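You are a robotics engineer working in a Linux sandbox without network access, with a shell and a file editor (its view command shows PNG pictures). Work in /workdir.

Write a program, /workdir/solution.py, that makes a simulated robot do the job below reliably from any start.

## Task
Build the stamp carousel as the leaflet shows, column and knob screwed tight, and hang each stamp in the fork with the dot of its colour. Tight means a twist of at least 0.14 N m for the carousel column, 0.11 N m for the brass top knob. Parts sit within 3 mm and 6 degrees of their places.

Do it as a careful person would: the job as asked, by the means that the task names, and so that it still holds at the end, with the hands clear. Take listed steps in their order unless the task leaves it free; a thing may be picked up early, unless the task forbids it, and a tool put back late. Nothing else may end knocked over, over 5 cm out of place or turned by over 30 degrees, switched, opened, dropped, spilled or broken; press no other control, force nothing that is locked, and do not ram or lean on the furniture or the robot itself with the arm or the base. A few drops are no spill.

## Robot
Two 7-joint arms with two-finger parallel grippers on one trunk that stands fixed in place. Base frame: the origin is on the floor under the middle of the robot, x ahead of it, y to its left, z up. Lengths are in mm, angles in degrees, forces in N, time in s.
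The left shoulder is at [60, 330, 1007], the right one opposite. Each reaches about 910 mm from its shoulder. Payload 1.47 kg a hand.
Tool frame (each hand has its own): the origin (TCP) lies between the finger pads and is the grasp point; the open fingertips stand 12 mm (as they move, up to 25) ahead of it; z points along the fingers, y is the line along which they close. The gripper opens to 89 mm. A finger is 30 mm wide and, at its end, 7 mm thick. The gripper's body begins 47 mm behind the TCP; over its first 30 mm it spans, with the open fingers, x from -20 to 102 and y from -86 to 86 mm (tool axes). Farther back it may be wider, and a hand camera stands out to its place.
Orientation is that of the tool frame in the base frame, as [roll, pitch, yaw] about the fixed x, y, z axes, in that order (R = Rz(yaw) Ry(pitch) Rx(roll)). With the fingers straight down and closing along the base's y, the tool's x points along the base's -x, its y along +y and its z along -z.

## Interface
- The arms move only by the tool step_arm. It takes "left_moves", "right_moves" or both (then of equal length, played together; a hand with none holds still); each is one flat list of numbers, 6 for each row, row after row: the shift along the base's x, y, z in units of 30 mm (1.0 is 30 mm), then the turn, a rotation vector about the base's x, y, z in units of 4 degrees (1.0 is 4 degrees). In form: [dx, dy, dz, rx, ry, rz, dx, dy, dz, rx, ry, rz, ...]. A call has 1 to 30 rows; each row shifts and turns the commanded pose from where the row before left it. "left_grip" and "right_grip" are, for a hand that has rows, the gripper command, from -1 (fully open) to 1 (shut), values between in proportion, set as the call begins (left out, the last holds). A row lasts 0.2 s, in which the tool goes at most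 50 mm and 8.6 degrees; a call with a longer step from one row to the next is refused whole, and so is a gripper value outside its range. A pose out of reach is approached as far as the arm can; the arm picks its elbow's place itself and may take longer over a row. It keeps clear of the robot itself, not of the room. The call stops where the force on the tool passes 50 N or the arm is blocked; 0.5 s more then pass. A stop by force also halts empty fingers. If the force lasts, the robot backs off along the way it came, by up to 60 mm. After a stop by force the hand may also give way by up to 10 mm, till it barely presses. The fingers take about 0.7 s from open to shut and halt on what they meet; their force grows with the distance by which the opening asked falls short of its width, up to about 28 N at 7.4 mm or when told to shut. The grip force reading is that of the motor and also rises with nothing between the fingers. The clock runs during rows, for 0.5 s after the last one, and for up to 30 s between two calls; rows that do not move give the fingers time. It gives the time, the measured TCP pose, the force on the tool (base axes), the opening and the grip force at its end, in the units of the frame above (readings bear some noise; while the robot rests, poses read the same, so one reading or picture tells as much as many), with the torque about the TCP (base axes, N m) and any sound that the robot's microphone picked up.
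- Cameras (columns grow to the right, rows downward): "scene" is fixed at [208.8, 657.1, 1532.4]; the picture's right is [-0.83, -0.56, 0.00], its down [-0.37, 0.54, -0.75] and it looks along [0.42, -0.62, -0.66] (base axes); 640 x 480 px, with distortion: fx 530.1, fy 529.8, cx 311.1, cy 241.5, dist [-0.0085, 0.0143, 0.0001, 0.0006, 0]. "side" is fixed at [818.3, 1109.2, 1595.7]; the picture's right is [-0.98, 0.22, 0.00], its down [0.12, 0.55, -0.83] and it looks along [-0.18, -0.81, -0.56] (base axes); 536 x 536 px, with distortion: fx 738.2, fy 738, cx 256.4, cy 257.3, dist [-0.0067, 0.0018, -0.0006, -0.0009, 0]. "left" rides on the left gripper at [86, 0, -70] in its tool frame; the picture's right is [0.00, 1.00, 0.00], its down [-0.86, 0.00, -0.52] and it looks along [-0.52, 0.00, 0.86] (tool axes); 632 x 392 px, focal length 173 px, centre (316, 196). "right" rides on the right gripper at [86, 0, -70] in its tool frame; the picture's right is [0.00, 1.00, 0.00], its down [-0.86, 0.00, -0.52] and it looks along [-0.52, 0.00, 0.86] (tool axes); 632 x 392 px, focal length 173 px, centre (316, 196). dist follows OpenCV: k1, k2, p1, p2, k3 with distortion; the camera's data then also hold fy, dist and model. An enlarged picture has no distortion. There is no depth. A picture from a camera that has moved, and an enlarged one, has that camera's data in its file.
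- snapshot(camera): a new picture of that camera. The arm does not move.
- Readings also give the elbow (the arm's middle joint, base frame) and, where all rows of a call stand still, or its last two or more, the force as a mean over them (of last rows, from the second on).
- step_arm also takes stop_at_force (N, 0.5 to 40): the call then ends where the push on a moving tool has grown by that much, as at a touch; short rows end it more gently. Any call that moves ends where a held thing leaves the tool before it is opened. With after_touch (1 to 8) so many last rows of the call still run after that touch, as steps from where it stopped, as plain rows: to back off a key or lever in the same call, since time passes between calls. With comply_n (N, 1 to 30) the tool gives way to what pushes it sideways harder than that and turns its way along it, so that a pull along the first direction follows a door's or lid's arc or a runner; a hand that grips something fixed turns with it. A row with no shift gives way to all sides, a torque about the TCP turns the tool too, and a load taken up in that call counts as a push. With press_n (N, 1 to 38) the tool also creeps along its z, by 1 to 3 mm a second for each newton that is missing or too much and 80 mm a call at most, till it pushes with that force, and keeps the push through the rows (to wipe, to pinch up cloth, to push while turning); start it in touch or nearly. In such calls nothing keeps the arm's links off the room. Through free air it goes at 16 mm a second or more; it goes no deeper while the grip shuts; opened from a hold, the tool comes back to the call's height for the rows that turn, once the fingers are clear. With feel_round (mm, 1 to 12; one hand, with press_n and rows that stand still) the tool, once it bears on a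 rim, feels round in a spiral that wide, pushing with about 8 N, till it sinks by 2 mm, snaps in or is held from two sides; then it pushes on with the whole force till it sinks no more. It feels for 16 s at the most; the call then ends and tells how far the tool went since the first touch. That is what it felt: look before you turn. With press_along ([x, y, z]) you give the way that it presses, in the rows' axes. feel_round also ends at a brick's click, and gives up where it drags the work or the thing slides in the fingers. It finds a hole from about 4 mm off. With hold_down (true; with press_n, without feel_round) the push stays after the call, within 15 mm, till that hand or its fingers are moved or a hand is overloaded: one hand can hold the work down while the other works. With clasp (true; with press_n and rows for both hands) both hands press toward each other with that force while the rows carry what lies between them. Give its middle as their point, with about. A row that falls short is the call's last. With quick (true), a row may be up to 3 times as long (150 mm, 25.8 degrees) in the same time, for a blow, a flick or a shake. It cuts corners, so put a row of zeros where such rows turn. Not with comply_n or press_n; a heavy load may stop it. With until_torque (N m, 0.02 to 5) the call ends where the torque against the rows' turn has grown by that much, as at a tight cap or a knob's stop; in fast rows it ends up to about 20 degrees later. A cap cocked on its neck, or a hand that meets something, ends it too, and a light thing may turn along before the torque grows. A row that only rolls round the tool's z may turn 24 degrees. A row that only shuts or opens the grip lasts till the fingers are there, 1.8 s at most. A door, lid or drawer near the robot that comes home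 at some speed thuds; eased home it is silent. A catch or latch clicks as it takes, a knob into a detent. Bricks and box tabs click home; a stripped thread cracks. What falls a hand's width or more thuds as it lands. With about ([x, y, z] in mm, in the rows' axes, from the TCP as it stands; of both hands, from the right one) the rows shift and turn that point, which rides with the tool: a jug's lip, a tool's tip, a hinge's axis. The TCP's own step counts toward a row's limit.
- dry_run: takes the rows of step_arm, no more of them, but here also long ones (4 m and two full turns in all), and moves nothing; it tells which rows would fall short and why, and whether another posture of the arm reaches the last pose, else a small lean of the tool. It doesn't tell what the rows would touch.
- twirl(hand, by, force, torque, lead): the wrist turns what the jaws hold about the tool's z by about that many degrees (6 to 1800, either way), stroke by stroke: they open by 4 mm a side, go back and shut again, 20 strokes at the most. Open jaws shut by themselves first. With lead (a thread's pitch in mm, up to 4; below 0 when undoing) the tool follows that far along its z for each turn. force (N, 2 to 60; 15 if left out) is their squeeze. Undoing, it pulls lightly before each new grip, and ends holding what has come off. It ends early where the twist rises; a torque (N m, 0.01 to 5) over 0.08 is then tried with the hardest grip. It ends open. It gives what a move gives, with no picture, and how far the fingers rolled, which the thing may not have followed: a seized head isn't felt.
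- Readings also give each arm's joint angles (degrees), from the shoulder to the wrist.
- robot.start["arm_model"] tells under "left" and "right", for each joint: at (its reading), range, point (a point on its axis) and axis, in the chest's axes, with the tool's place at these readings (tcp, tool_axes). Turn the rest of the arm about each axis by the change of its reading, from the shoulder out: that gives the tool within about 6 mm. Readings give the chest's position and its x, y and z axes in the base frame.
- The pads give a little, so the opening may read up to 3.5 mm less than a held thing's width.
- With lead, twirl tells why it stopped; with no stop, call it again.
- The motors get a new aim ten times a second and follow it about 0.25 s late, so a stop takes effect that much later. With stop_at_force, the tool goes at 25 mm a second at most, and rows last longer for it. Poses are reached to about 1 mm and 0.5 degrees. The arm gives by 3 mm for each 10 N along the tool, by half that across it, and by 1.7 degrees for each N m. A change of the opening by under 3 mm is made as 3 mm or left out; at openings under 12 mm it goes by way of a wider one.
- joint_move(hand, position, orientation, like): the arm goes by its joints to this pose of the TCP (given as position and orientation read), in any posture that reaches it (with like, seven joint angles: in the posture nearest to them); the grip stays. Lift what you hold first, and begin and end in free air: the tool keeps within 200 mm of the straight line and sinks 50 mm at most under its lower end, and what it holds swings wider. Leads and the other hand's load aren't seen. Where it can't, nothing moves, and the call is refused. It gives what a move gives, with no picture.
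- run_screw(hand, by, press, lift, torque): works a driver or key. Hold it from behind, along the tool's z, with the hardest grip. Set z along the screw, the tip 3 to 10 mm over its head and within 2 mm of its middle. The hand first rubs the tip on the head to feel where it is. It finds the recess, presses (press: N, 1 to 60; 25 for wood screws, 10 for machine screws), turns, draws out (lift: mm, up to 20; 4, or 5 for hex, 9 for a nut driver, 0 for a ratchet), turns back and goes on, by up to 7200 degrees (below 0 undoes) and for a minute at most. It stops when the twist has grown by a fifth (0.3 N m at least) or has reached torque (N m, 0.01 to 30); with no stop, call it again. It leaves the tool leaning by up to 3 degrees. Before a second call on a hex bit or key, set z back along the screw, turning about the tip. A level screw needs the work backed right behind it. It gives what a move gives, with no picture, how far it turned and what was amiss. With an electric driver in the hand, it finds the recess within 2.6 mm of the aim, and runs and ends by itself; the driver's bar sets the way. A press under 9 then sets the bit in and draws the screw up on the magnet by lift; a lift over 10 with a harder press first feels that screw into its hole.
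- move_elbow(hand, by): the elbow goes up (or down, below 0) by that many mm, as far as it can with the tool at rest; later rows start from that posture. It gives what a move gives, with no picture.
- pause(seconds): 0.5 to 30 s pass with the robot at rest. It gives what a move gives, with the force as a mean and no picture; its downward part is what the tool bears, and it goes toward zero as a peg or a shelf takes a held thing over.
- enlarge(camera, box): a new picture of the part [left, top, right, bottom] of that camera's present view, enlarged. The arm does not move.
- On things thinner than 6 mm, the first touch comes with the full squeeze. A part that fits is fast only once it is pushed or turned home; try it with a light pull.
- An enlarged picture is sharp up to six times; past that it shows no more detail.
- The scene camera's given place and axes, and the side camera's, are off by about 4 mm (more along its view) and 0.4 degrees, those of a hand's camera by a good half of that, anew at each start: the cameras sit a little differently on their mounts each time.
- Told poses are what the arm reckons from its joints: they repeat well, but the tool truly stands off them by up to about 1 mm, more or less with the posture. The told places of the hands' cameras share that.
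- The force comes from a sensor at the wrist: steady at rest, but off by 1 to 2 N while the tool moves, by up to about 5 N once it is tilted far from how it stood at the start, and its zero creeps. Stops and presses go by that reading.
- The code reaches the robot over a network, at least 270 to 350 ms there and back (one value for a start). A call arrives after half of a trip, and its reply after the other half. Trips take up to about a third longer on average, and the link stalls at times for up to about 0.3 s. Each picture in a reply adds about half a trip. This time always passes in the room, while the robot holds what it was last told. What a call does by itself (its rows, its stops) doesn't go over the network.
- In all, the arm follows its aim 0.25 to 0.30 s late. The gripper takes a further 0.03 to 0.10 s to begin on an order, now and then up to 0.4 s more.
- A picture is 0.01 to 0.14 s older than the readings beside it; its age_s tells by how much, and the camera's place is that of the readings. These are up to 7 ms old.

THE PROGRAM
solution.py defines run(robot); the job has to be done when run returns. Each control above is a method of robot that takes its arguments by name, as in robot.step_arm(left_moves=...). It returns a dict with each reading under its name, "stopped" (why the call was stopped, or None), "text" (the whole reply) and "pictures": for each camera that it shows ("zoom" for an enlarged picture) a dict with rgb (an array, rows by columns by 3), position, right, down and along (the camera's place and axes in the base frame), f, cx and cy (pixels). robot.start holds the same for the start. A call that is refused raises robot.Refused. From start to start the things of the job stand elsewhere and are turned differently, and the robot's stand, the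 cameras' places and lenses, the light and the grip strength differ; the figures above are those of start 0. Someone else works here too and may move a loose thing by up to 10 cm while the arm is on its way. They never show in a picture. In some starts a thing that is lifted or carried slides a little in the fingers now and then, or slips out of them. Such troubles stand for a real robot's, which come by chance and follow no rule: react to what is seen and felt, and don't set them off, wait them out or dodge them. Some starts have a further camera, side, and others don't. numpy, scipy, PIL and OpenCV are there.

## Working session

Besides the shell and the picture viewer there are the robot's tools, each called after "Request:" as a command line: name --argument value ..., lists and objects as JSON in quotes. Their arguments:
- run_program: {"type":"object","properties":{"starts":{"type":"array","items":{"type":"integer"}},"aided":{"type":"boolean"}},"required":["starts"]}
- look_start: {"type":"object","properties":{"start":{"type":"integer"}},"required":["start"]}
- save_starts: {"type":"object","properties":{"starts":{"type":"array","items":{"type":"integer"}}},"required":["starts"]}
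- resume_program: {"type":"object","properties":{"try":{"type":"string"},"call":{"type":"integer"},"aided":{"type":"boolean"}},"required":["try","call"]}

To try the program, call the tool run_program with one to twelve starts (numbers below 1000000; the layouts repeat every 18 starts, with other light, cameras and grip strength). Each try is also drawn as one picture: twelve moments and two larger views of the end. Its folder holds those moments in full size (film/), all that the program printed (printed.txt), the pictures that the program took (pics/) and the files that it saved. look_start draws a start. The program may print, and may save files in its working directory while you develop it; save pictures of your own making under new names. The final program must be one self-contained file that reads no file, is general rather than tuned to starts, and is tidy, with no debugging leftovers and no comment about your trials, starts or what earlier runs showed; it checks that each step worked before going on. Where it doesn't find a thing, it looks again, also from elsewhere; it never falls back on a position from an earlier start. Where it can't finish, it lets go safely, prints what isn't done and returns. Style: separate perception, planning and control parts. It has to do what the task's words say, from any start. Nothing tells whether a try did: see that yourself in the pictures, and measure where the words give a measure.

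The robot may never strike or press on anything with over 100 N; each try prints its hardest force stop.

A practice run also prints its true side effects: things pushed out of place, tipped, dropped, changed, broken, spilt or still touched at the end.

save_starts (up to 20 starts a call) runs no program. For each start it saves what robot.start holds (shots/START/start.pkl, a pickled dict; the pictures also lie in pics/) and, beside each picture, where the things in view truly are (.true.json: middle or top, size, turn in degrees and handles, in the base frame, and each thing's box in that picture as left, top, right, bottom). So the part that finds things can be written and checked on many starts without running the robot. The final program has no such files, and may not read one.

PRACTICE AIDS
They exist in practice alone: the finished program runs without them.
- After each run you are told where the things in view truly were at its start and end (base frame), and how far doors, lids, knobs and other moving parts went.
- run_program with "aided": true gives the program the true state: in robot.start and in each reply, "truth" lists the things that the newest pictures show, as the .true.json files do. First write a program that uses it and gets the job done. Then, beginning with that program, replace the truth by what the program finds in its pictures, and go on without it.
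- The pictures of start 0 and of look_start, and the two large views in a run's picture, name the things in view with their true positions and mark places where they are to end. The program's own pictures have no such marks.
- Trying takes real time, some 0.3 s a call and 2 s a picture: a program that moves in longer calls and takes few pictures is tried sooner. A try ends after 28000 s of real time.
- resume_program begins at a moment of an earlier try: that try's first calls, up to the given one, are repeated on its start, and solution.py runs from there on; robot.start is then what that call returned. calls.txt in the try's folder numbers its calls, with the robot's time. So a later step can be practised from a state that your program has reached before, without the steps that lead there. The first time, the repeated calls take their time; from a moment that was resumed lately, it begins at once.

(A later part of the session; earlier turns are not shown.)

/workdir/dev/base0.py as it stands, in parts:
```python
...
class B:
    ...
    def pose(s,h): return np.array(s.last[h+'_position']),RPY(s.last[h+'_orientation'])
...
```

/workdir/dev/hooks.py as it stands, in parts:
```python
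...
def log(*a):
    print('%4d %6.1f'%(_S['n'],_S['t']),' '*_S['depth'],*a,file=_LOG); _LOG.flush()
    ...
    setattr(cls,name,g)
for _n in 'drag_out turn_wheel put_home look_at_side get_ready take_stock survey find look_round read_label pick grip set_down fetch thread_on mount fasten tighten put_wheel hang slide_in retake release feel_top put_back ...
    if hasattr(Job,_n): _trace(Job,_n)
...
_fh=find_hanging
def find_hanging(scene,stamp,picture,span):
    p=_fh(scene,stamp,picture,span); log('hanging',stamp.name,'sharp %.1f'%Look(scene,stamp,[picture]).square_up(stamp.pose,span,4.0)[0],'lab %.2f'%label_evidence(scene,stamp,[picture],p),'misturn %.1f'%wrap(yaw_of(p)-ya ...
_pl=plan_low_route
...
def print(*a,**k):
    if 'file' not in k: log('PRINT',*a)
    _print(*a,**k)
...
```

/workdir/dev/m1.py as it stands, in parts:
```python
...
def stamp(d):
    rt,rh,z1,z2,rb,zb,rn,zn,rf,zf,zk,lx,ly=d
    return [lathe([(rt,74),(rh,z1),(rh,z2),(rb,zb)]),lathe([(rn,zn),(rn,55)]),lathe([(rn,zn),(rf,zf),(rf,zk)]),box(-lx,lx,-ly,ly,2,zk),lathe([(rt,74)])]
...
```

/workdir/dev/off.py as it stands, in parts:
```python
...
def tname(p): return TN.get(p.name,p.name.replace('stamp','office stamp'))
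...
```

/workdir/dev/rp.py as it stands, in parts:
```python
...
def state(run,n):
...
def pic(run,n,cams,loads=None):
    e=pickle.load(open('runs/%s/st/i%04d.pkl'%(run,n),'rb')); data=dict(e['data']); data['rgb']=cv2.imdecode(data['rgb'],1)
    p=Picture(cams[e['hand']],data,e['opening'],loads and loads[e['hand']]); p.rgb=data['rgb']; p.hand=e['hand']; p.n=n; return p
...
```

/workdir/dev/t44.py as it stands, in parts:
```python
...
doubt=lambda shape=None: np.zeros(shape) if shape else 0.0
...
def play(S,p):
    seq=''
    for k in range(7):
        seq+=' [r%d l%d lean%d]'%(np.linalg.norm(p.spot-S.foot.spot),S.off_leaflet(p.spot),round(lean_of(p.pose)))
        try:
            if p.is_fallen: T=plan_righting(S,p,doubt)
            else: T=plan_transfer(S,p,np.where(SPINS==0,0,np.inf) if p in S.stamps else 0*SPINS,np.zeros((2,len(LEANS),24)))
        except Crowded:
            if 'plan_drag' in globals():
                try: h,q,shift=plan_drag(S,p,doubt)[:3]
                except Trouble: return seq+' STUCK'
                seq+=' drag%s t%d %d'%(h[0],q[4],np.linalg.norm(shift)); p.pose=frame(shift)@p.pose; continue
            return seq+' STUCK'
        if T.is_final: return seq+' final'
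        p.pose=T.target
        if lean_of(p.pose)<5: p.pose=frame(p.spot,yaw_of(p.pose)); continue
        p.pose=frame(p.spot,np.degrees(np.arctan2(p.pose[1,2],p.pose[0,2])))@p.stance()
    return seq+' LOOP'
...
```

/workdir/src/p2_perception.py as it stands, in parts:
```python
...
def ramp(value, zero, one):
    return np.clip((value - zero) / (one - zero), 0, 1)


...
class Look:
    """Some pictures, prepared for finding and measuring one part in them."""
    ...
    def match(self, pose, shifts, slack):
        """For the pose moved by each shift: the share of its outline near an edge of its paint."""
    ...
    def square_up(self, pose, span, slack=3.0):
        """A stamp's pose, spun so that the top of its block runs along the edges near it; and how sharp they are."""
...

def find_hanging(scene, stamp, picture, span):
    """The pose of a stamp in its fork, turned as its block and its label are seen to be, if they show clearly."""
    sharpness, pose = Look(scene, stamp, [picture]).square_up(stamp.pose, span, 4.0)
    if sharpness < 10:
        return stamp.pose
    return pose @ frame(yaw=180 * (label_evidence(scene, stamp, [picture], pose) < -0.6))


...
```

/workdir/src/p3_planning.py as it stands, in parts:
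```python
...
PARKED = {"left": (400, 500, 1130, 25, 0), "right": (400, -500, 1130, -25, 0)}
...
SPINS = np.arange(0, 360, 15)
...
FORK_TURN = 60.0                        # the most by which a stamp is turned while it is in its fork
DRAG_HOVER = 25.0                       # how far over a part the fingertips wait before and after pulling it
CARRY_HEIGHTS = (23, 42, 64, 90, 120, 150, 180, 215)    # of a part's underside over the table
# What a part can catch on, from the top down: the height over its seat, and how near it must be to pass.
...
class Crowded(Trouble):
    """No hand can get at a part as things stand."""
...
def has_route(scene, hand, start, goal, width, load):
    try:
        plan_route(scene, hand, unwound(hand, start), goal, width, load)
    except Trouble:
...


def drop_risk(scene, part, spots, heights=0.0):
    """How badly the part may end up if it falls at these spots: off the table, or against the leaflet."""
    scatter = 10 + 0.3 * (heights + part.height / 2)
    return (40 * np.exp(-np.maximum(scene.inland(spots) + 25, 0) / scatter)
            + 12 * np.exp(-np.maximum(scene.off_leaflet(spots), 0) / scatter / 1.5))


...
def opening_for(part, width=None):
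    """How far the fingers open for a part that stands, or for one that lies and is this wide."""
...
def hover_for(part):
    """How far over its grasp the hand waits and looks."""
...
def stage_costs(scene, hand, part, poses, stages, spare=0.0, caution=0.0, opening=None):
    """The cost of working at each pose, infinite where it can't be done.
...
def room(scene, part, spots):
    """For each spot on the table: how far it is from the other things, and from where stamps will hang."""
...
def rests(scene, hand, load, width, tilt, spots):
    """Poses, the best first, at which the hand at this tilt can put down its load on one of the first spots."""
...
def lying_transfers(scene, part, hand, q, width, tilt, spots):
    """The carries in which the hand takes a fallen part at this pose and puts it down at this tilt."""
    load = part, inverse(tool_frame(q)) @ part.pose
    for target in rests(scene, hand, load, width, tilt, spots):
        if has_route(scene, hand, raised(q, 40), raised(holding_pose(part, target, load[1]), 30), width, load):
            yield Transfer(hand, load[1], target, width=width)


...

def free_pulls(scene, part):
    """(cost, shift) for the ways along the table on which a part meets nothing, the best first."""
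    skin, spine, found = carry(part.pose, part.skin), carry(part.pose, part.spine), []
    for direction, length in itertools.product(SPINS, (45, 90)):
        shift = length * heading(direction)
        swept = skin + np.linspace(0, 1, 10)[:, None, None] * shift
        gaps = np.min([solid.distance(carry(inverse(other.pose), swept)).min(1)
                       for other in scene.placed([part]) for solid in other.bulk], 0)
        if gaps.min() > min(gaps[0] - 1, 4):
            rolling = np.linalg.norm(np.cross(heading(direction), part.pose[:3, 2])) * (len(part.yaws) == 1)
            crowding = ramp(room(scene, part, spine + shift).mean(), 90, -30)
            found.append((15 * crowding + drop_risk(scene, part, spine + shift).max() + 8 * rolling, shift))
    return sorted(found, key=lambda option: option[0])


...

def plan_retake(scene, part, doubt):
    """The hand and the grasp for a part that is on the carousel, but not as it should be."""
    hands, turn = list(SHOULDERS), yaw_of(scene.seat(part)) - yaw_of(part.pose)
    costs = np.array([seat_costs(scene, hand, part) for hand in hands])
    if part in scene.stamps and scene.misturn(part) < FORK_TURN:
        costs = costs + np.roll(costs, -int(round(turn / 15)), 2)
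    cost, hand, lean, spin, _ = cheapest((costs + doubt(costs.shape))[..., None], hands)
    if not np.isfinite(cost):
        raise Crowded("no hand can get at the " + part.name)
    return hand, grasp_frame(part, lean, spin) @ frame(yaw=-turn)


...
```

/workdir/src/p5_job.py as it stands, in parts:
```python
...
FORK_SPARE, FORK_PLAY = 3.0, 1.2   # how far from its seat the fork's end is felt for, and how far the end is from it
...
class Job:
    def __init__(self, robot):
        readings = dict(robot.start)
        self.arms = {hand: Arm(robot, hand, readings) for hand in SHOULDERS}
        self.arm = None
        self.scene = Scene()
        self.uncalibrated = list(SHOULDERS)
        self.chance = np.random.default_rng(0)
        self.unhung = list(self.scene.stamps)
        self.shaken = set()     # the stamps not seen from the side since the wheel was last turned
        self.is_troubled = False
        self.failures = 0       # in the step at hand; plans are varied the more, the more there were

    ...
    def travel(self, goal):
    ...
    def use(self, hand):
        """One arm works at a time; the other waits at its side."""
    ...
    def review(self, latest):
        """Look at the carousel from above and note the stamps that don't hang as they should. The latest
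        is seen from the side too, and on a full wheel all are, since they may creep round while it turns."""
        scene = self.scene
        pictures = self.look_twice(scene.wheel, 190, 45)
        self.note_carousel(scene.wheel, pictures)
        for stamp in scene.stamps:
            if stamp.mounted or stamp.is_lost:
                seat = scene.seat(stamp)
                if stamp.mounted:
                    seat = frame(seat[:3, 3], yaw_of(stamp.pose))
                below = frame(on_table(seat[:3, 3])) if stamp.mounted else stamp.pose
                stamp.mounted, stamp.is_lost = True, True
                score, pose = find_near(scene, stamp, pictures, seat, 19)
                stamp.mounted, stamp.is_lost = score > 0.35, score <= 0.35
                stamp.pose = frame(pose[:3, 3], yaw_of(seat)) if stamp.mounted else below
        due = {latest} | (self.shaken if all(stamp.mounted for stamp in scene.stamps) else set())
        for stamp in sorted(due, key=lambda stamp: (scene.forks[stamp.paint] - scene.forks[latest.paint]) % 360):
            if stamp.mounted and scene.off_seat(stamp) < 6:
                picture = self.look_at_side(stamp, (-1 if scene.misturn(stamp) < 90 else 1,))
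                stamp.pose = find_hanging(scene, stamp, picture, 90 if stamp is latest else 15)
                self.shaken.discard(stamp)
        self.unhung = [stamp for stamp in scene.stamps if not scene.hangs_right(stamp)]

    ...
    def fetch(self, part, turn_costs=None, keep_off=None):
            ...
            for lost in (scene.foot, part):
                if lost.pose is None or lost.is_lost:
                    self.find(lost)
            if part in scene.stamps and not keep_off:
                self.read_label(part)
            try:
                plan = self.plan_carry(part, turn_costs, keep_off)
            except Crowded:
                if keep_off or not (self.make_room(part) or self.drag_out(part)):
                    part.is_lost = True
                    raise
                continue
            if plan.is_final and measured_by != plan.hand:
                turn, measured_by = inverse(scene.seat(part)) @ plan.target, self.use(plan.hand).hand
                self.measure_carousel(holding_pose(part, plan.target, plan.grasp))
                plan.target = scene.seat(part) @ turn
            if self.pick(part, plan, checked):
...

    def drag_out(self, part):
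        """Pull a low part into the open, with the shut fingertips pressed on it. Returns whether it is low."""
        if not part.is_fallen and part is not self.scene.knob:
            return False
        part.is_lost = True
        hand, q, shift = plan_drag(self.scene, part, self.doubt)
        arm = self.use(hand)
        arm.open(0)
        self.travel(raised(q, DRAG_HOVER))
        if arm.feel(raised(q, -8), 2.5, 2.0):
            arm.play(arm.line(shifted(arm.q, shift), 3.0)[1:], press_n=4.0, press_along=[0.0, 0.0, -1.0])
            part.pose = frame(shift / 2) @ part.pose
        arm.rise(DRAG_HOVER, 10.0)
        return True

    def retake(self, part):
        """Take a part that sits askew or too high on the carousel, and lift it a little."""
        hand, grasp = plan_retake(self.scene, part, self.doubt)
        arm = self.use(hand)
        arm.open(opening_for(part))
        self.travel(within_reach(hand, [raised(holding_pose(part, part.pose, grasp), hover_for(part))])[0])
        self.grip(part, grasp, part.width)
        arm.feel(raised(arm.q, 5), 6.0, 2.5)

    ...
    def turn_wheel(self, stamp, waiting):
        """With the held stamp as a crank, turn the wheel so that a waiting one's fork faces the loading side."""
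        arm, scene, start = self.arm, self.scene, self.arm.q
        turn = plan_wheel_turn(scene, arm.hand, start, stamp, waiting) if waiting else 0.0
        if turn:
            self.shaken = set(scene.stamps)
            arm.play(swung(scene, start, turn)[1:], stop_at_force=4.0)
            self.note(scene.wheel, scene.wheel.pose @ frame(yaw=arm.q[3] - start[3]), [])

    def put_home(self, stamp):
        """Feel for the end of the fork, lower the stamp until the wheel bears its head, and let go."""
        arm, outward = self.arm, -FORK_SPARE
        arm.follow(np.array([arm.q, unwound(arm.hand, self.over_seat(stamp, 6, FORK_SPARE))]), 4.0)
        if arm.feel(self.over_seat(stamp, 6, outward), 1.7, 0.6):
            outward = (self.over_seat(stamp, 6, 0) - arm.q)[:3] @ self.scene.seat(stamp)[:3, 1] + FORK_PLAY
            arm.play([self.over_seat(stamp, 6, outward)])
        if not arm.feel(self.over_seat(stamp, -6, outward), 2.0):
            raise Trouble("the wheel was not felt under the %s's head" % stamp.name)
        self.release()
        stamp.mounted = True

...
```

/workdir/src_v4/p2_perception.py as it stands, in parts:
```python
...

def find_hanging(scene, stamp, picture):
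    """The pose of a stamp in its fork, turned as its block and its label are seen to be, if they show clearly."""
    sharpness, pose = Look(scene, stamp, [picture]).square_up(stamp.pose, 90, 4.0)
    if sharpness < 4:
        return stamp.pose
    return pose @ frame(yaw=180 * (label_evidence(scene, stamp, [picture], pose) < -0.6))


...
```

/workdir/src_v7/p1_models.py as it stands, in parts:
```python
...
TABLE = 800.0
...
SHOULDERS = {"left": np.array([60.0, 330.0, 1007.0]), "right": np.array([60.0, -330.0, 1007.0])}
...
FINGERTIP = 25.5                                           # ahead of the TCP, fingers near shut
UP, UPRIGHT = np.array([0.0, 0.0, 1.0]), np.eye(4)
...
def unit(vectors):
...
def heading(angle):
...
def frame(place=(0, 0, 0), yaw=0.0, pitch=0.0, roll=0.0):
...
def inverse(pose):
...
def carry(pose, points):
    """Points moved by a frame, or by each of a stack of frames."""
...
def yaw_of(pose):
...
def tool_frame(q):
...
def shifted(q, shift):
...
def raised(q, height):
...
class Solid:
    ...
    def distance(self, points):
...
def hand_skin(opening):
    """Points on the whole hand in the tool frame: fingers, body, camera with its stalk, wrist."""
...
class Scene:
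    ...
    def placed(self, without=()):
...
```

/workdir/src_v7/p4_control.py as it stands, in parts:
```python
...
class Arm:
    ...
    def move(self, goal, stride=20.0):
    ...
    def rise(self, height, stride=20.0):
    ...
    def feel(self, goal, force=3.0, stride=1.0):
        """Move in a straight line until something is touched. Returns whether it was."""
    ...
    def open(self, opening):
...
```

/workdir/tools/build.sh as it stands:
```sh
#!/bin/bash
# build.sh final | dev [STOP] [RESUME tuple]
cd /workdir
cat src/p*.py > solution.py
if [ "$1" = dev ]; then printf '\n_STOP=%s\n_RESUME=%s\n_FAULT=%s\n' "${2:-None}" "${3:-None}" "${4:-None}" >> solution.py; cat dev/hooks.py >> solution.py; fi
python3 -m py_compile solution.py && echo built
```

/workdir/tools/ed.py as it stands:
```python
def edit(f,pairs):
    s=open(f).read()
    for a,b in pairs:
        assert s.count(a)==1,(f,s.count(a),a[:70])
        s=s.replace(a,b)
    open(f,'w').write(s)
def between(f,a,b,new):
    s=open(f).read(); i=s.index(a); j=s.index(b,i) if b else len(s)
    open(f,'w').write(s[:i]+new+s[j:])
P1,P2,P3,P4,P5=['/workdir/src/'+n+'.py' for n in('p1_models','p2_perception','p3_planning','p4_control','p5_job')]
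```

```bash
cd /workdir && cat > /tmp/e.py <<'EOF'
exec(open('/workdir/tools/ed.py').read())
s=open(P3).read()
a=s.index('def free_pulls'); b=s.index('def plan_retake')
s=s[:a]+'''def free_sweeps(scene, part):
    """(cost, shift) for the ways along the table on which a part meets nothing, the best first."""
    skin, spine, found = carry(part.pose, part.skin), carry(part.pose, part.spine), []
    for direction, length in itertools.product(SPINS, (45, 90)):
        shift = length * heading(direction)
        swept = skin + np.linspace(0, 1, 10)[:, None, None] * shift
        gaps = np.min([solid.distance(carry(inverse(other.pose), swept)).min(1)
                       for other in scene.placed([part]) for solid in other.bulk], 0)
        if gaps.min() > min(gaps[0] - 1, 4):
            rolling = np.linalg.norm(np.cross(heading(direction), part.pose[:3, 2])) * (len(part.yaws) == 1)
            crowding = ramp(room(scene, part, spine + shift).mean(), 90, -30)
            found.append((15 * crowding + drop_risk(scene, part, spine + shift).max() + 8 * rolling, shift))
    return sorted(found, key=lambda option: option[0])


def poses_behind(part, way, height):
    """Hand poses with the shut fingertips so high over the table, just behind a part that is to go this way."""
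    poses = np.array([(0, 0, 0, *turn) for turn in itertools.product(SPINS, (-25, 0, 15, 30, 45))], float)
    skin, fingers = carry(part.pose, part.skin), carry(tool_frame(poses), hand_skin(0))
    poses[:, :3] = skin.mean(0) - FINGERTIP * tool_frame(poses)[:, :3, 2]
    poses[:, 2] = TABLE + height - fingers[..., 2].min(1)
    fingers += poses[:, None, :3]
    front = np.where(fingers[..., 2] < skin[:, 2].max() + 3, fingers @ way, -np.inf).max(1)
    rear = (skin[np.abs(np.cross(way, skin - skin.mean(0))[:, 2]) < 20] @ way).min()
    poses[:, :3] -= np.outer(front - rear + SWEEP_GAP, way)
    return poses


def plan_sweep(scene, part, doubt):
    """The hand, its pose and a shift, for sweeping a part into the open with the shut fingertips."""
    options = []
    for (drawback, shift), height in itertools.product(free_sweeps(scene, part), (3, 14)):
        poses, shift = poses_behind(part, unit(shift), height), shift + SWEEP_GAP * unit(shift)
        stages = [0 * UP, SWEEP_HOVER * UP, shift / 2, shift, shift + SWEEP_HOVER * UP]
        for hand in SHOULDERS:
            costs = stage_costs(scene, hand, part, poses, stages, 0, 10, 0) + drawback + height / 4 + doubt()
            options += [(costs[k], hand, poses[k], shift) for k in np.argsort(costs)[:2] if np.isfinite(costs[k])]
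        if len(options) > 24:
            break
    for _, hand, q, shift in sorted(options, key=lambda option: option[0]):
        if can_approach(scene, hand, raised(q, SWEEP_HOVER), 0):
            return hand, q, shift
    raise Crowded("no hand can get at the " + part.name)


'''+s[b:]
open(P3,'w').write(s)
edit(P3,[("""DRAG_HOVER = 25.0                       # how far over a part the fingertips wait before and after pulling it
""","""SWEEP_HOVER, SWEEP_GAP = 35.0, 5.0      # how high the fingertips wait to sweep a part, and how far behind it they land
"""),
("""def drop_risk(""","""def can_approach(scene, hand, goal, opening):
    return has_route(scene, hand, np.array(PARKED[hand], float), goal, opening, None)


def drop_risk("""),
("""    load = part, inverse(tool_frame(q)) @ part.pose
    for target in rests(scene, hand, load, width, tilt, spots):
        if has_route(""","""    if not can_approach(scene, hand, raised(q, hover_for(part)), opening_for(part, width)):
        return
    load = part, inverse(tool_frame(q)) @ part.pose
    for target in rests(scene, hand, load, width, tilt, spots):
        if has_route(""")])
s=open(P5).read()
a=s.index('    def drag_out'); b=s.index('    def retake')
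s=s[:a]+'''    def sweep_out(self, part):
        """Push a low part into the open with the shut fingertips. Returns whether it is low enough for that."""
        if not part.is_fallen and part is not self.scene.knob:
            return False
        part.is_lost = True
        hand, q, shift = plan_sweep(self.scene, part, self.doubt)
        arm = self.use(hand)
        arm.open(0)
        self.travel(raised(q, SWEEP_HOVER))
        if not arm.feel(q, 3.0, 3.0):
            arm.feel(shifted(q, shift), 5.0, 3.0)
            part.pose = frame(arm.q[:3] - q[:3]) @ part.pose
            arm.move(shifted(arm.q, -SWEEP_GAP * unit(shift)))
        arm.rise(SWEEP_HOVER, 10.0)
        return True

'''+s[b:]
open(P5,'w').write(s)
edit(P5,[("self.drag_out(part)","self.sweep_out(part)"),
("""        self.shaken = set()     # the stamps not seen from the side since the wheel was last turned
""","""        self.unchecked = set()  # the stamps not seen from the side since a hand was last at the wheel
"""),
("""is seen from the side too, and on a full wheel all are, since they may creep round while it turns.\"\"\"""",
 """is seen from the side too, and on a full wheel all are, since they may have crept round or been brushed.\"\"\""""),
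("(self.shaken if all","(self.unchecked if all"),
("""                stamp.pose = find_hanging(scene, stamp, picture, 90 if stamp is latest else 15)
                self.shaken.discard(stamp)
""","""                stamp.pose = find_hanging(scene, stamp, picture)
                self.unchecked.discard(stamp)
"""),
("""            self.shaken = set(scene.stamps)
""",""),
("""        arm, outward = self.arm, -FORK_SPARE
""","""        arm, outward, self.unchecked = self.arm, -FORK_SPARE, set(self.scene.stamps)
""")])
edit(P2,[("def find_hanging(scene, stamp, picture, span):","def find_hanging(scene, stamp, picture):"),
("square_up(stamp.pose, span, 4.0)","square_up(stamp.pose, 90, 4.0)")])
EOF
python3 /tmp/e.py; awk 'length>120' src/*.py
sed -i "s/drag_out turn_wheel/sweep_out turn_wheel/; s/def find_hanging(scene,stamp,picture,span):/def find_hanging(scene,stamp,picture,span=90):/; s/p=_fh(scene,stamp,picture,span)/p=_fh(scene,stamp,picture)/" dev/hooks.py
sed -i "s/plan_drag/plan_sweep/g; s/p.pose=frame(shift)@p.pose/p.pose=frame(shift-5*unit(shift))@p.pose/" dev/t44.py
cat > dev/t47.py <<'EOF'
# side inspections: span 15 vs 90
exec(open('/workdir/dev/rp.py').read())
import re
E=[]
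for run in sorted(glob.glob('runs/021_*')+glob.glob('runs/017_*')):
    run=run[5:]
    for l in open('runs/%s/log.txt'%run):
        m=re.match(r' *(\d+) +[\d.]+ +hanging (\w+ stamp) ',l)
        if not m: continue
        n=int(m[1]); S,cams,loads,T,by=state(run,n); st=by[m[2]]; p=pic(run,n,cams); L=Look(S,st,[p]); t=T[tname(st)]
        e=[(float((yaw_of(q)-t['yaw']+90)%180-90),s) for s,q in (L.square_up(st.pose,sp,4.0) for sp in (15,90))]
        E.append((e[0][0],e[1][0]))
        if abs(e[0][0]-e[1][0])>0.6 or abs(e[1][0])>2.5: print(run,n,m[2],np.round(e,1).tolist())
print(len(E),np.std(E,0))
EOF
(timeout 560 python3 dev/t44.py knob 0 60 > /tmp/a0.txt 2>&1 & (timeout 200 python3 dev/t47.py > /tmp/a2.txt 2>&1; timeout 340 python3 dev/t44.py stamp 0 70 > /tmp/a1.txt 2>&1); wait); cat /tmp/a0.txt /tmp/a1.txt /tmp/a2.txt
```

```text
knob 1  [r90 l189 lean180] [r248 l158 lean180] [r226 l158 lean110] dragl t0 49 [r188 l135 lean110] [r183 l136 lean0] final 10s
knob 5  [r79 l71 lean180] dragl t-25 49 [r104 l26 lean180] STUCK 7s
knob 13  [r150 l20 lean180] dragr t30 49 [r126 l32 lean180] dragl t30 94 [r120 l55 lean180] [r145 l56 lean110] dragl t0 94 [r191 l101 lean110] dragl t0 49 [r231 l113 lean110] dragl t0 49 [r191 l101 lean110] dragl t0 49 LOOP 29s
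knob 15  [r116 l37 lean180] dragr t30 94 [r122 l101 lean180] [r163 l209 lean110] [r251 l187 lean110] [r229 l187 lean0] final 5s
knob 16  [r84 l156 lean180] dragr t-25 94 [r146 l137 lean180] [r163 l139 lean110] [r232 l164 lean110] [r249 l144 lean0] [r159 l117 lean0] final 6s
knob 20  [r131 l13 lean0] STUCK 4s
knob 23  [r88 l17 lean68] STUCK 1s
knob 39  [r89 l61 lean90] dragl t-25 94 [r116 l147 lean90] [r234 l207 lean90] [r215 l207 lean0] final 3s
knob 51  [r104 l37 lean180] dragl t45 49 [r109 l37 lean180] dragr t45 49 [r116 l25 lean180] STUCK 5s
knob 55  [r99 l216 lean180] [r151 l223 lean110] dragl t0 94 [r228 l200 lean110] dragl t0 49 [r269 l189 lean110] dragl t0 49 [r228 l200 lean110] dragl t0 49 [r269 l189 lean110] dragl t0 49 [r228 l200 lean110] dragl t0 49 LOOP 33s
knob 58  [r111 l52 lean180] [r236 l197 lean180] [r189 l175 lean110] dragl t0 49 [r231 l197 lean110] dragl t0 49 [r186 l186 lean110] dragl t0 49 [r231 l197 lean110] dragl t0 49 [r186 l186 lean110] dragl t0 49 LOOP 29s
knob 59  [r86 l31 lean180] STUCK 2s
knob 12 of 60 [1, 5, 13, 15, 16, 20, 23, 39, 51, 55, 58, 59]
stamp 1  [r90 l72 lean99] dragl t-25 49 [r82 l84 lean99] [r248 l157 lean99] [r209 l114 lean0] final 6s
stamp 45  [r169 l20 lean99] dragr t0 94 [r176 l43 lean99] [r228 l144 lean99] [r159 l166 lean0] final 2s
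stamp 2 of 70 [1, 45]
017_start58 246 green stamp [[-10.7, 12.4], [-0.7, 51.5]]
017_start58 275 green stamp [[-12.0, 10.6], [-0.5, 38.3]]
017_start64 767 black stamp [[-0.5, 8.3], [86.5, 12.8]]
017_start64 774 black stamp [[84.0, 4.4], [-0.5, 37.1]]
211 [5.9  5.96]
```

```bash
cd /workdir && sed -i "s/^        p.pose=frame(p.spot,np.degrees(np.arctan2(p.pose\[1,2\],p.pose\[0,2\])))@p.stance()/        p.pose=frame(p.spot,np.degrees(np.arctan2(p.pose[1,2],p.pose[0,2])))@(p.falls[0] if 100<lean_of(p.pose)<150 else p.stance())/" dev/t44.py && tools/build.sh dev None '("023_start112",5,584)' && timeout 300 python3 dev/t44.py knob '[1,13,15,55,58]'
```

```text
built
knob 13  [r150 l20 lean180] dragr t30 49 [r126 l32 lean180] dragl t30 94 [r120 l55 lean180] [r145 l56 lean90] [r244 l210 lean90] [r249 l232 lean0] final 5s
knob 15  [r116 l37 lean180] dragr t30 94 [r122 l101 lean180] [r163 l209 lean90] [r155 l231 lean0] final 3s
knob 2 of 5 [13, 15]
```

Request:
resume_program --try "023_start112" --call 584 --aided true

```text
start 112: the program ran to its end; ended at 1996 s after 108 calls; force stops 0; side effects: none; picture: runs/026_start112/film.png
truly, at the start (base frame, mm): iron carousel foot middle [518.0, 159.0, 819.0], turned 121.0 degrees; carousel wheel middle [470.0, 353.0, 811.0], turned -1.0 degrees; red office stamp middle [568.0, -129.0, 837.0], turned 140.0 degrees; yellow office stamp middle [626.0, -33.0, 837.0], turned -90.0 degrees; green office stamp middle [436.0, -83.0, 837.0], turned -120.0 degrees; blue office stamp middle [725.0, -192.0, 837.0], turned -54.0 degrees; purple office stamp middle [421.0, -213.0, 837.0], turned 175.0 degrees; black office stamp middle [393.0, 113.0, 837.0], turned 106.0 degrees; carousel column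 middle [729.0, 373.0, 869.0], turned -27.0 degrees; brass top knob middle [624.0, 286.0, 813.0], turned -22.0 degrees
truly, at the end (base frame, mm): iron carousel foot middle [518.0, 159.0, 819.0], turned 121.0 degrees; carousel wheel middle [518.0, 159.0, 940.0], turned 60.0 degrees; red office stamp middle [567.0, 132.0, 916.0], turned 61.0 degrees; yellow office stamp middle [565.0, 188.0, 916.0], turned 119.0 degrees; green office stamp middle [518.0, 214.0, 916.0], turned -179.0 degrees; blue office stamp middle [469.0, 187.0, 916.0], turned -119.0 degrees; purple office stamp middle [471.0, 131.0, 916.0], turned -59.0 degrees; black office stamp middle [519.0, 104.0, 916.0], turned 0.0 degrees; carousel column middle [518.0, 159.0, 894.0], turned -147.0 degrees; brass top knob middle [518.0, 159.0, 965.0], turned 21.0 degrees
truly, parts that move: top tissue drawer slides from 0 (shut) to 336 (open) mm: 0 at the start, 0 to 0 on the way, 0 at the end; third tissue drawer slides from 0 (shut) to 336 (open) mm: 0 at the start, 0 to 0 on the way, 0 at the end; top card drawer slides from 0 (shut) to 336 (open) mm: 0 at the start, 0 to 0 on the way, 0 at the end
The carousel is built.
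CHECK ok
end t=1994 calls=689 cpu=23
```

```bash
cd /workdir; grep -v "^left_\|^right_" runs/026_start112/log.txt | awk '$1>=593 && $1<=625' | cut -c1-175; grep "hanging\|PRINT" runs/026_start112/log.txt | cut -c1-150
```

```text
 593 1763.9       seen black stamp 0.20 [678.  152.5 800. ] 59.0/0.0 ERR [63.98 60.5  25.  ] yaw 167.0 tilt 89
 593 1763.9       seen black stamp 0.74 [577.5 102.3 810.2] 72.7/88.4 ERR [-1.22 -0.72 -0.75] yaw -179.3 tilt 89
 593 1763.9       seen black stamp 0.58 [580.5 109.3 822.2] -24.5/99.1 ERR [-0.24  2.19  4.39] yaw 83.5 tilt 89
 593 1763.9      < look_round True 
 593 1763.9     > read_label black stamp
 593 1763.9     > make_room black stamp
 593 1763.9     < make_room False 
 593 1763.9     > sweep_out black stamp
 594 1770.7      . l step_ 1 {'left_grip': 1.0} [ 599.4  210.6 1017.5   11.1   14.8] F [ 0.6 -0.6  0.7] tw 0.015 w 0.0 el 1295.0 J [22. -7. -7. 55. 29.] J2 4 ey 309 aside -2  
 595 1775.8      . l step_ 21  [632.2 112.9 878.3 -74.6 -24.8] F [ 0.5 -0.8  0.9] tw 0.032 w 0.0 el 1160.2 J [ 29.  -1. -17.  89. -44.] J2 48 ey 209 aside -59  
 596 1779.3      . l step_ 13 {'stop_at_force': 3.0} [632.1 113.7 843.5 -74.7 -24.8] F [ 0.4 -0.9  0.8] tw 0.035 w 0.0 el 1154.0 J [ 28.  -1. -17.  84. -43.] J2 50 ey 208 asid
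 597 1785.1      . l step_ 30 {'stop_at_force': 5.0} [598.9  54.6 844.2 -74.8 -24.9] F [ 0.7 -0.6  0.8] tw 0.023 w 0.0 el 1151.0 J [ 33.   0. -16.  87. -38.] J2 51 ey 185 asid
 598 1786.8      . l step_ 4  [601.   58.8 844.5 -74.8 -24.8] F [ 0.8 -2.1  3.3] tw 0.030 w 0.0 el 1152.1 J [ 33.   0. -17.  87. -38.] J2 50 ey 188 aside 2  
 599 1789.4      . l step_ 8  [601.5  59.6 878.8 -74.8 -25.1] F [ 0.4 -0.5  0.8] tw 0.027 w 0.0 el 1156.1 J [ 33.   0. -16.  92. -39.] J2 49 ey 189 aside 0  
 599 1789.4     < sweep_out True 
 599 1789.4     > find black stamp
 599 1789.4      > look_round black stamp 130
 600 1791.3       . l step_ 1 {'left_grip': -1.0} [601.4  59.6 878.8 -74.8 -25.1] F [ 0.3 -0.4  0.8] tw 0.034 w 88.8 el 1156.1 J [ 33.   0. -16.  92. -39.] J2 49 ey 189 aside 
 601 1795.0       . l step_ 14  [ 433.7   65.7 1031.   -75.3   15. ] F [ 0.8 -0.5  0.8] tw 0.016 w 88.8 el 1304.0 J [ 26.   4.  13.  59. -51.] J2 -12 ey 332 aside -5  
 603 1799.7       . l step_ 16  [ 565.7  155.1 1018.4    4.3   15.1] F [ 0.5 -0.8  0.7] tw 0.013 w 88.8 el 1299.0 J [14.  7. -8. 54. 30.] J2 0 ey 310 aside 9  
 604 1799.7       seen black stamp 0.35 [611.1  58.7 800. ] 165.5/0.0 ERR [15.14 -5.33 25.  ] yaw -84.5 tilt 89
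 604 1799.7       seen black stamp 0.71 [560.2  76.9 810.2] 69.7/88.4 ERR [-1.09  0.09 -0.75] yaw 179.7 tilt 89
 604 1799.7       seen black stamp 0.59 [560.4  76.6 822.2] -20.1/99.1 ERR [-1.27 -0.    4.39] yaw 89.9 tilt 89
 604 1799.7      < look_round True 
 604 1799.7     > read_label black stamp
 604 1799.7     > pick black stamp T(left to [-45.  10.] lean 88 [500. -46. 810.])False 
 605 1805.9      . l step_ 1 {'left_grip': 0.10112359550561811} [ 565.6  155.  1018.6    4.3   15.1] F [ 0.3 -0.6  0.8] tw 0.017 w 40.0 el 1299.0 J [14.  7. -8. 54. 30.] J2 0 
 606 1809.0      . l step_ 11  [621.9  54.1 886.3 -20.4  10.1] F [ 0.2 -0.6  0.8] tw 0.029 w 39.6 el 1243.0 J [17. 11. -8. 46. 11.] J2 27 ey 267 aside 3  
 608 1809.0      seen black stamp 0.74 [559.6  77.1 810.2] 69.6/88.4 ERR [-1.73  0.2  -0.75] yaw 179.6 tilt 89
 608 1809.0      > grip black stamp [-69.    0.    9.8] -90.0/81.6 24.00
 609 1812.7       . l step_ 5  [622.2  54.1 867.6 -20.4  10.2] F [ 0.1 -0.5  0.8] tw 0.016 w 39.6 el 1237.9 J [18. 10. -9. 44. 12.] J2 29 ey 264 aside 19  
 610 1815.6       . l step_ 10 {'stop_at_force': 4.0} [622.1  54.1 832.1 -20.4  10.2] F [ 0.6 -0.6  0.8] tw 0.017 w 40.0 el 1227.0 J [ 18.  10. -10.  39.  12.] J2 32 ey 260 as
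 611 1817.1       . l step_ 3  [622.2  54.1 832.3 -20.4  10.2] F [ 0.5 -0.8  0.7] tw 0.011 w 40.0 el 1227.0 J [ 18.  10. -10.  39.  12.] J2 32 ey 259 aside 20  
 612 1818.7       . l step_ 1 {'left_grip': 1.0} [622.2  54.1 832.3 -20.3  10.2] F [ 0.4 -0.7  0.9] tw 0.006 w 24.0 el 1227.0 J [ 18.  10. -10.  39.  12.] J2 32 ey 259 aside 2
 613 1820.8      . l step_ 6  [622.1  54.3 855.2 -20.3  10.2] F [ 0.5 -0.8  0.6] tw 0.020 w 24.0 el 1235.0 J [18. 10. -9. 42. 12.] J2 30 ey 263 aside 20  
 614 1820.8      load black stamp d [-0.12 -0.    0.64] rot [-0. -0.  0.] end [-0.12 -0.    0.64] w 24.0 ERR [-0.75 -0.41 -0.51] yaw 179.7 tilt 89
 614 1820.8     < pick True 
 614 1820.8     > set_down [499.6 -45.6 810.2] 45.0/88.4
 614 1820.8      route 0.3s (621,54,22) (613,36,38) (604,19,29) (593,-1,22) (581,-24,22) (570,-47,22) (558,-69,22) (546,-92,23)
 615 1825.7      . l step_ 14  [546.2 -92.9 856.2 -44.8  10. ] F [ 0.1 -0.4  0.6] tw 0.022 w 24.0 el 1221.0 J [ 27.  17. -13.  45.   4.] J2 34 ey 223 aside -16  
 616 1825.7      load black stamp d [-0.02 -0.    0.12] rot [-0.  0. -0.] end [-0.02 -0.    0.12] w 24.0 ERR [-0.91  0.09 -0.53] yaw -175.7 tilt 89
 617 1828.3      . l step_ 4  [547.2 -93.2 856.1 -44.8  10. ] F [ 0.4 -0.5  0.8] tw 0.020 w 24.0 el 1220.1 J [ 27.  17. -13.  45.   4.] J2 34 ey 223 aside 35  
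 618 1830.6      . l step_ 7 {'stop_at_force': 3.0} [546.8 -93.  837.9 -45.3  10. ] F [ 0.5 -0.6  0.8] tw 0.019 w 24.0 el 1214.9 J [ 27.  17. -13.  43.   4.] J2 36 ey 220 asid
 619 1833.4      . l step_ 30 {'stop_at_force': 2.5} [546.9 -93.2 832.1 -45.3  10. ] F [ 0.5 -0.6  1.1] tw 0.019 w 24.0 el 1213.1 J [ 27.  17. -14.  42.   4.] J2 36 ey 219 asi
 619 1833.4      > release
 620 1834.7       . l step_ 1 {'left_grip': -0.03370786516853941} [546.8 -93.1 832.  -45.3  10. ] F [ 0.4 -0.3  0.8] tw 0.017 w 45.6 el 1213.1 J [ 27.  17. -14.  42.   4.] J2 
 621 1836.8       . l step_ 6  [547.  -92.9 867.3 -45.3  10. ] F [ 0.2 -0.6  1. ] tw 0.027 w 45.6 el 1222.9 J [ 26.  18. -12.  46.   3.] J2 33 ey 224 aside 34  
 621 1836.8     > find black stamp
 621 1836.8      > look_round black stamp 130
 622 1838.3       . l step_ 1 {'left_grip': -1.0} [547.  -92.9 867.1 -45.3  10. ] F [ 0.2 -0.5  0.9] tw 0.023 w 88.8 el 1222.9 J [ 26.  18. -12.  46.   3.] J2 33 ey 224 aside 
 623 1842.1       . l step_ 14  [ 430.5  -53.5 1031.   -82.9   15.2] F [ 0.4 -0.7  0.9] tw 0.027 w 88.8 el 1299.0 J [ 16.  27.  10.  59. -45.] J2 1 ey 292 aside 1  
 625 1846.5       . l step_ 15  [ 497.7   20.6 1031.3   -3.1   15.1] F [ 0.4 -0.5  1.1] tw 0.016 w 88.8 el 1299.1 J [ 14.  25. -11.  58.  40.] J2 1 ey 295 aside 6  
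 676 1956.5    hanging black stamp sharp 45.5 lab 1.00 misturn -0.6 ERR [ 1.04 -1.26  0.  ] yaw -0.3 tilt 0
 678 1960.5    hanging red stamp sharp 34.9 lab 1.00 misturn 0.5 ERR [ 0.73 -0.53  0.  ] yaw -0.2 tilt 0
 681 1972.0    hanging yellow stamp sharp 28.9 lab 1.00 misturn -1.0 ERR [ 0.93 -1.68  0.  ] yaw 0.3 tilt 0
 683 1976.2    hanging green stamp sharp 37.3 lab 1.00 misturn 0.5 ERR [ 1.23 -0.8   0.  ] yaw -0.2 tilt 0
 685 1980.8    hanging blue stamp sharp 31.8 lab 1.00 misturn 0.5 ERR [ 0.59 -1.    0.  ] yaw -0.2 tilt 0
 688 1987.7    hanging purple stamp sharp 31.9 lab 1.00 misturn 0.5 ERR [ 0.17 -0.89  0.  ] yaw -0.2 tilt 0
 689 1993.8  PRINT The carousel is built.
```

```bash
cd /workdir && rm -rf src_v8 && cp -r src src_v8 && tools/build.sh dev None None '[{"red":(95,140),"knob":(70,130)},{"black":(95,140),"blue":(100,200)},{"knob":(70,120),"green":(60,100)},{"column":(70,150),"yellow":(95,130)},{"wheel":(60,160),"purple":(95,140)}]'
```

```text
built
```

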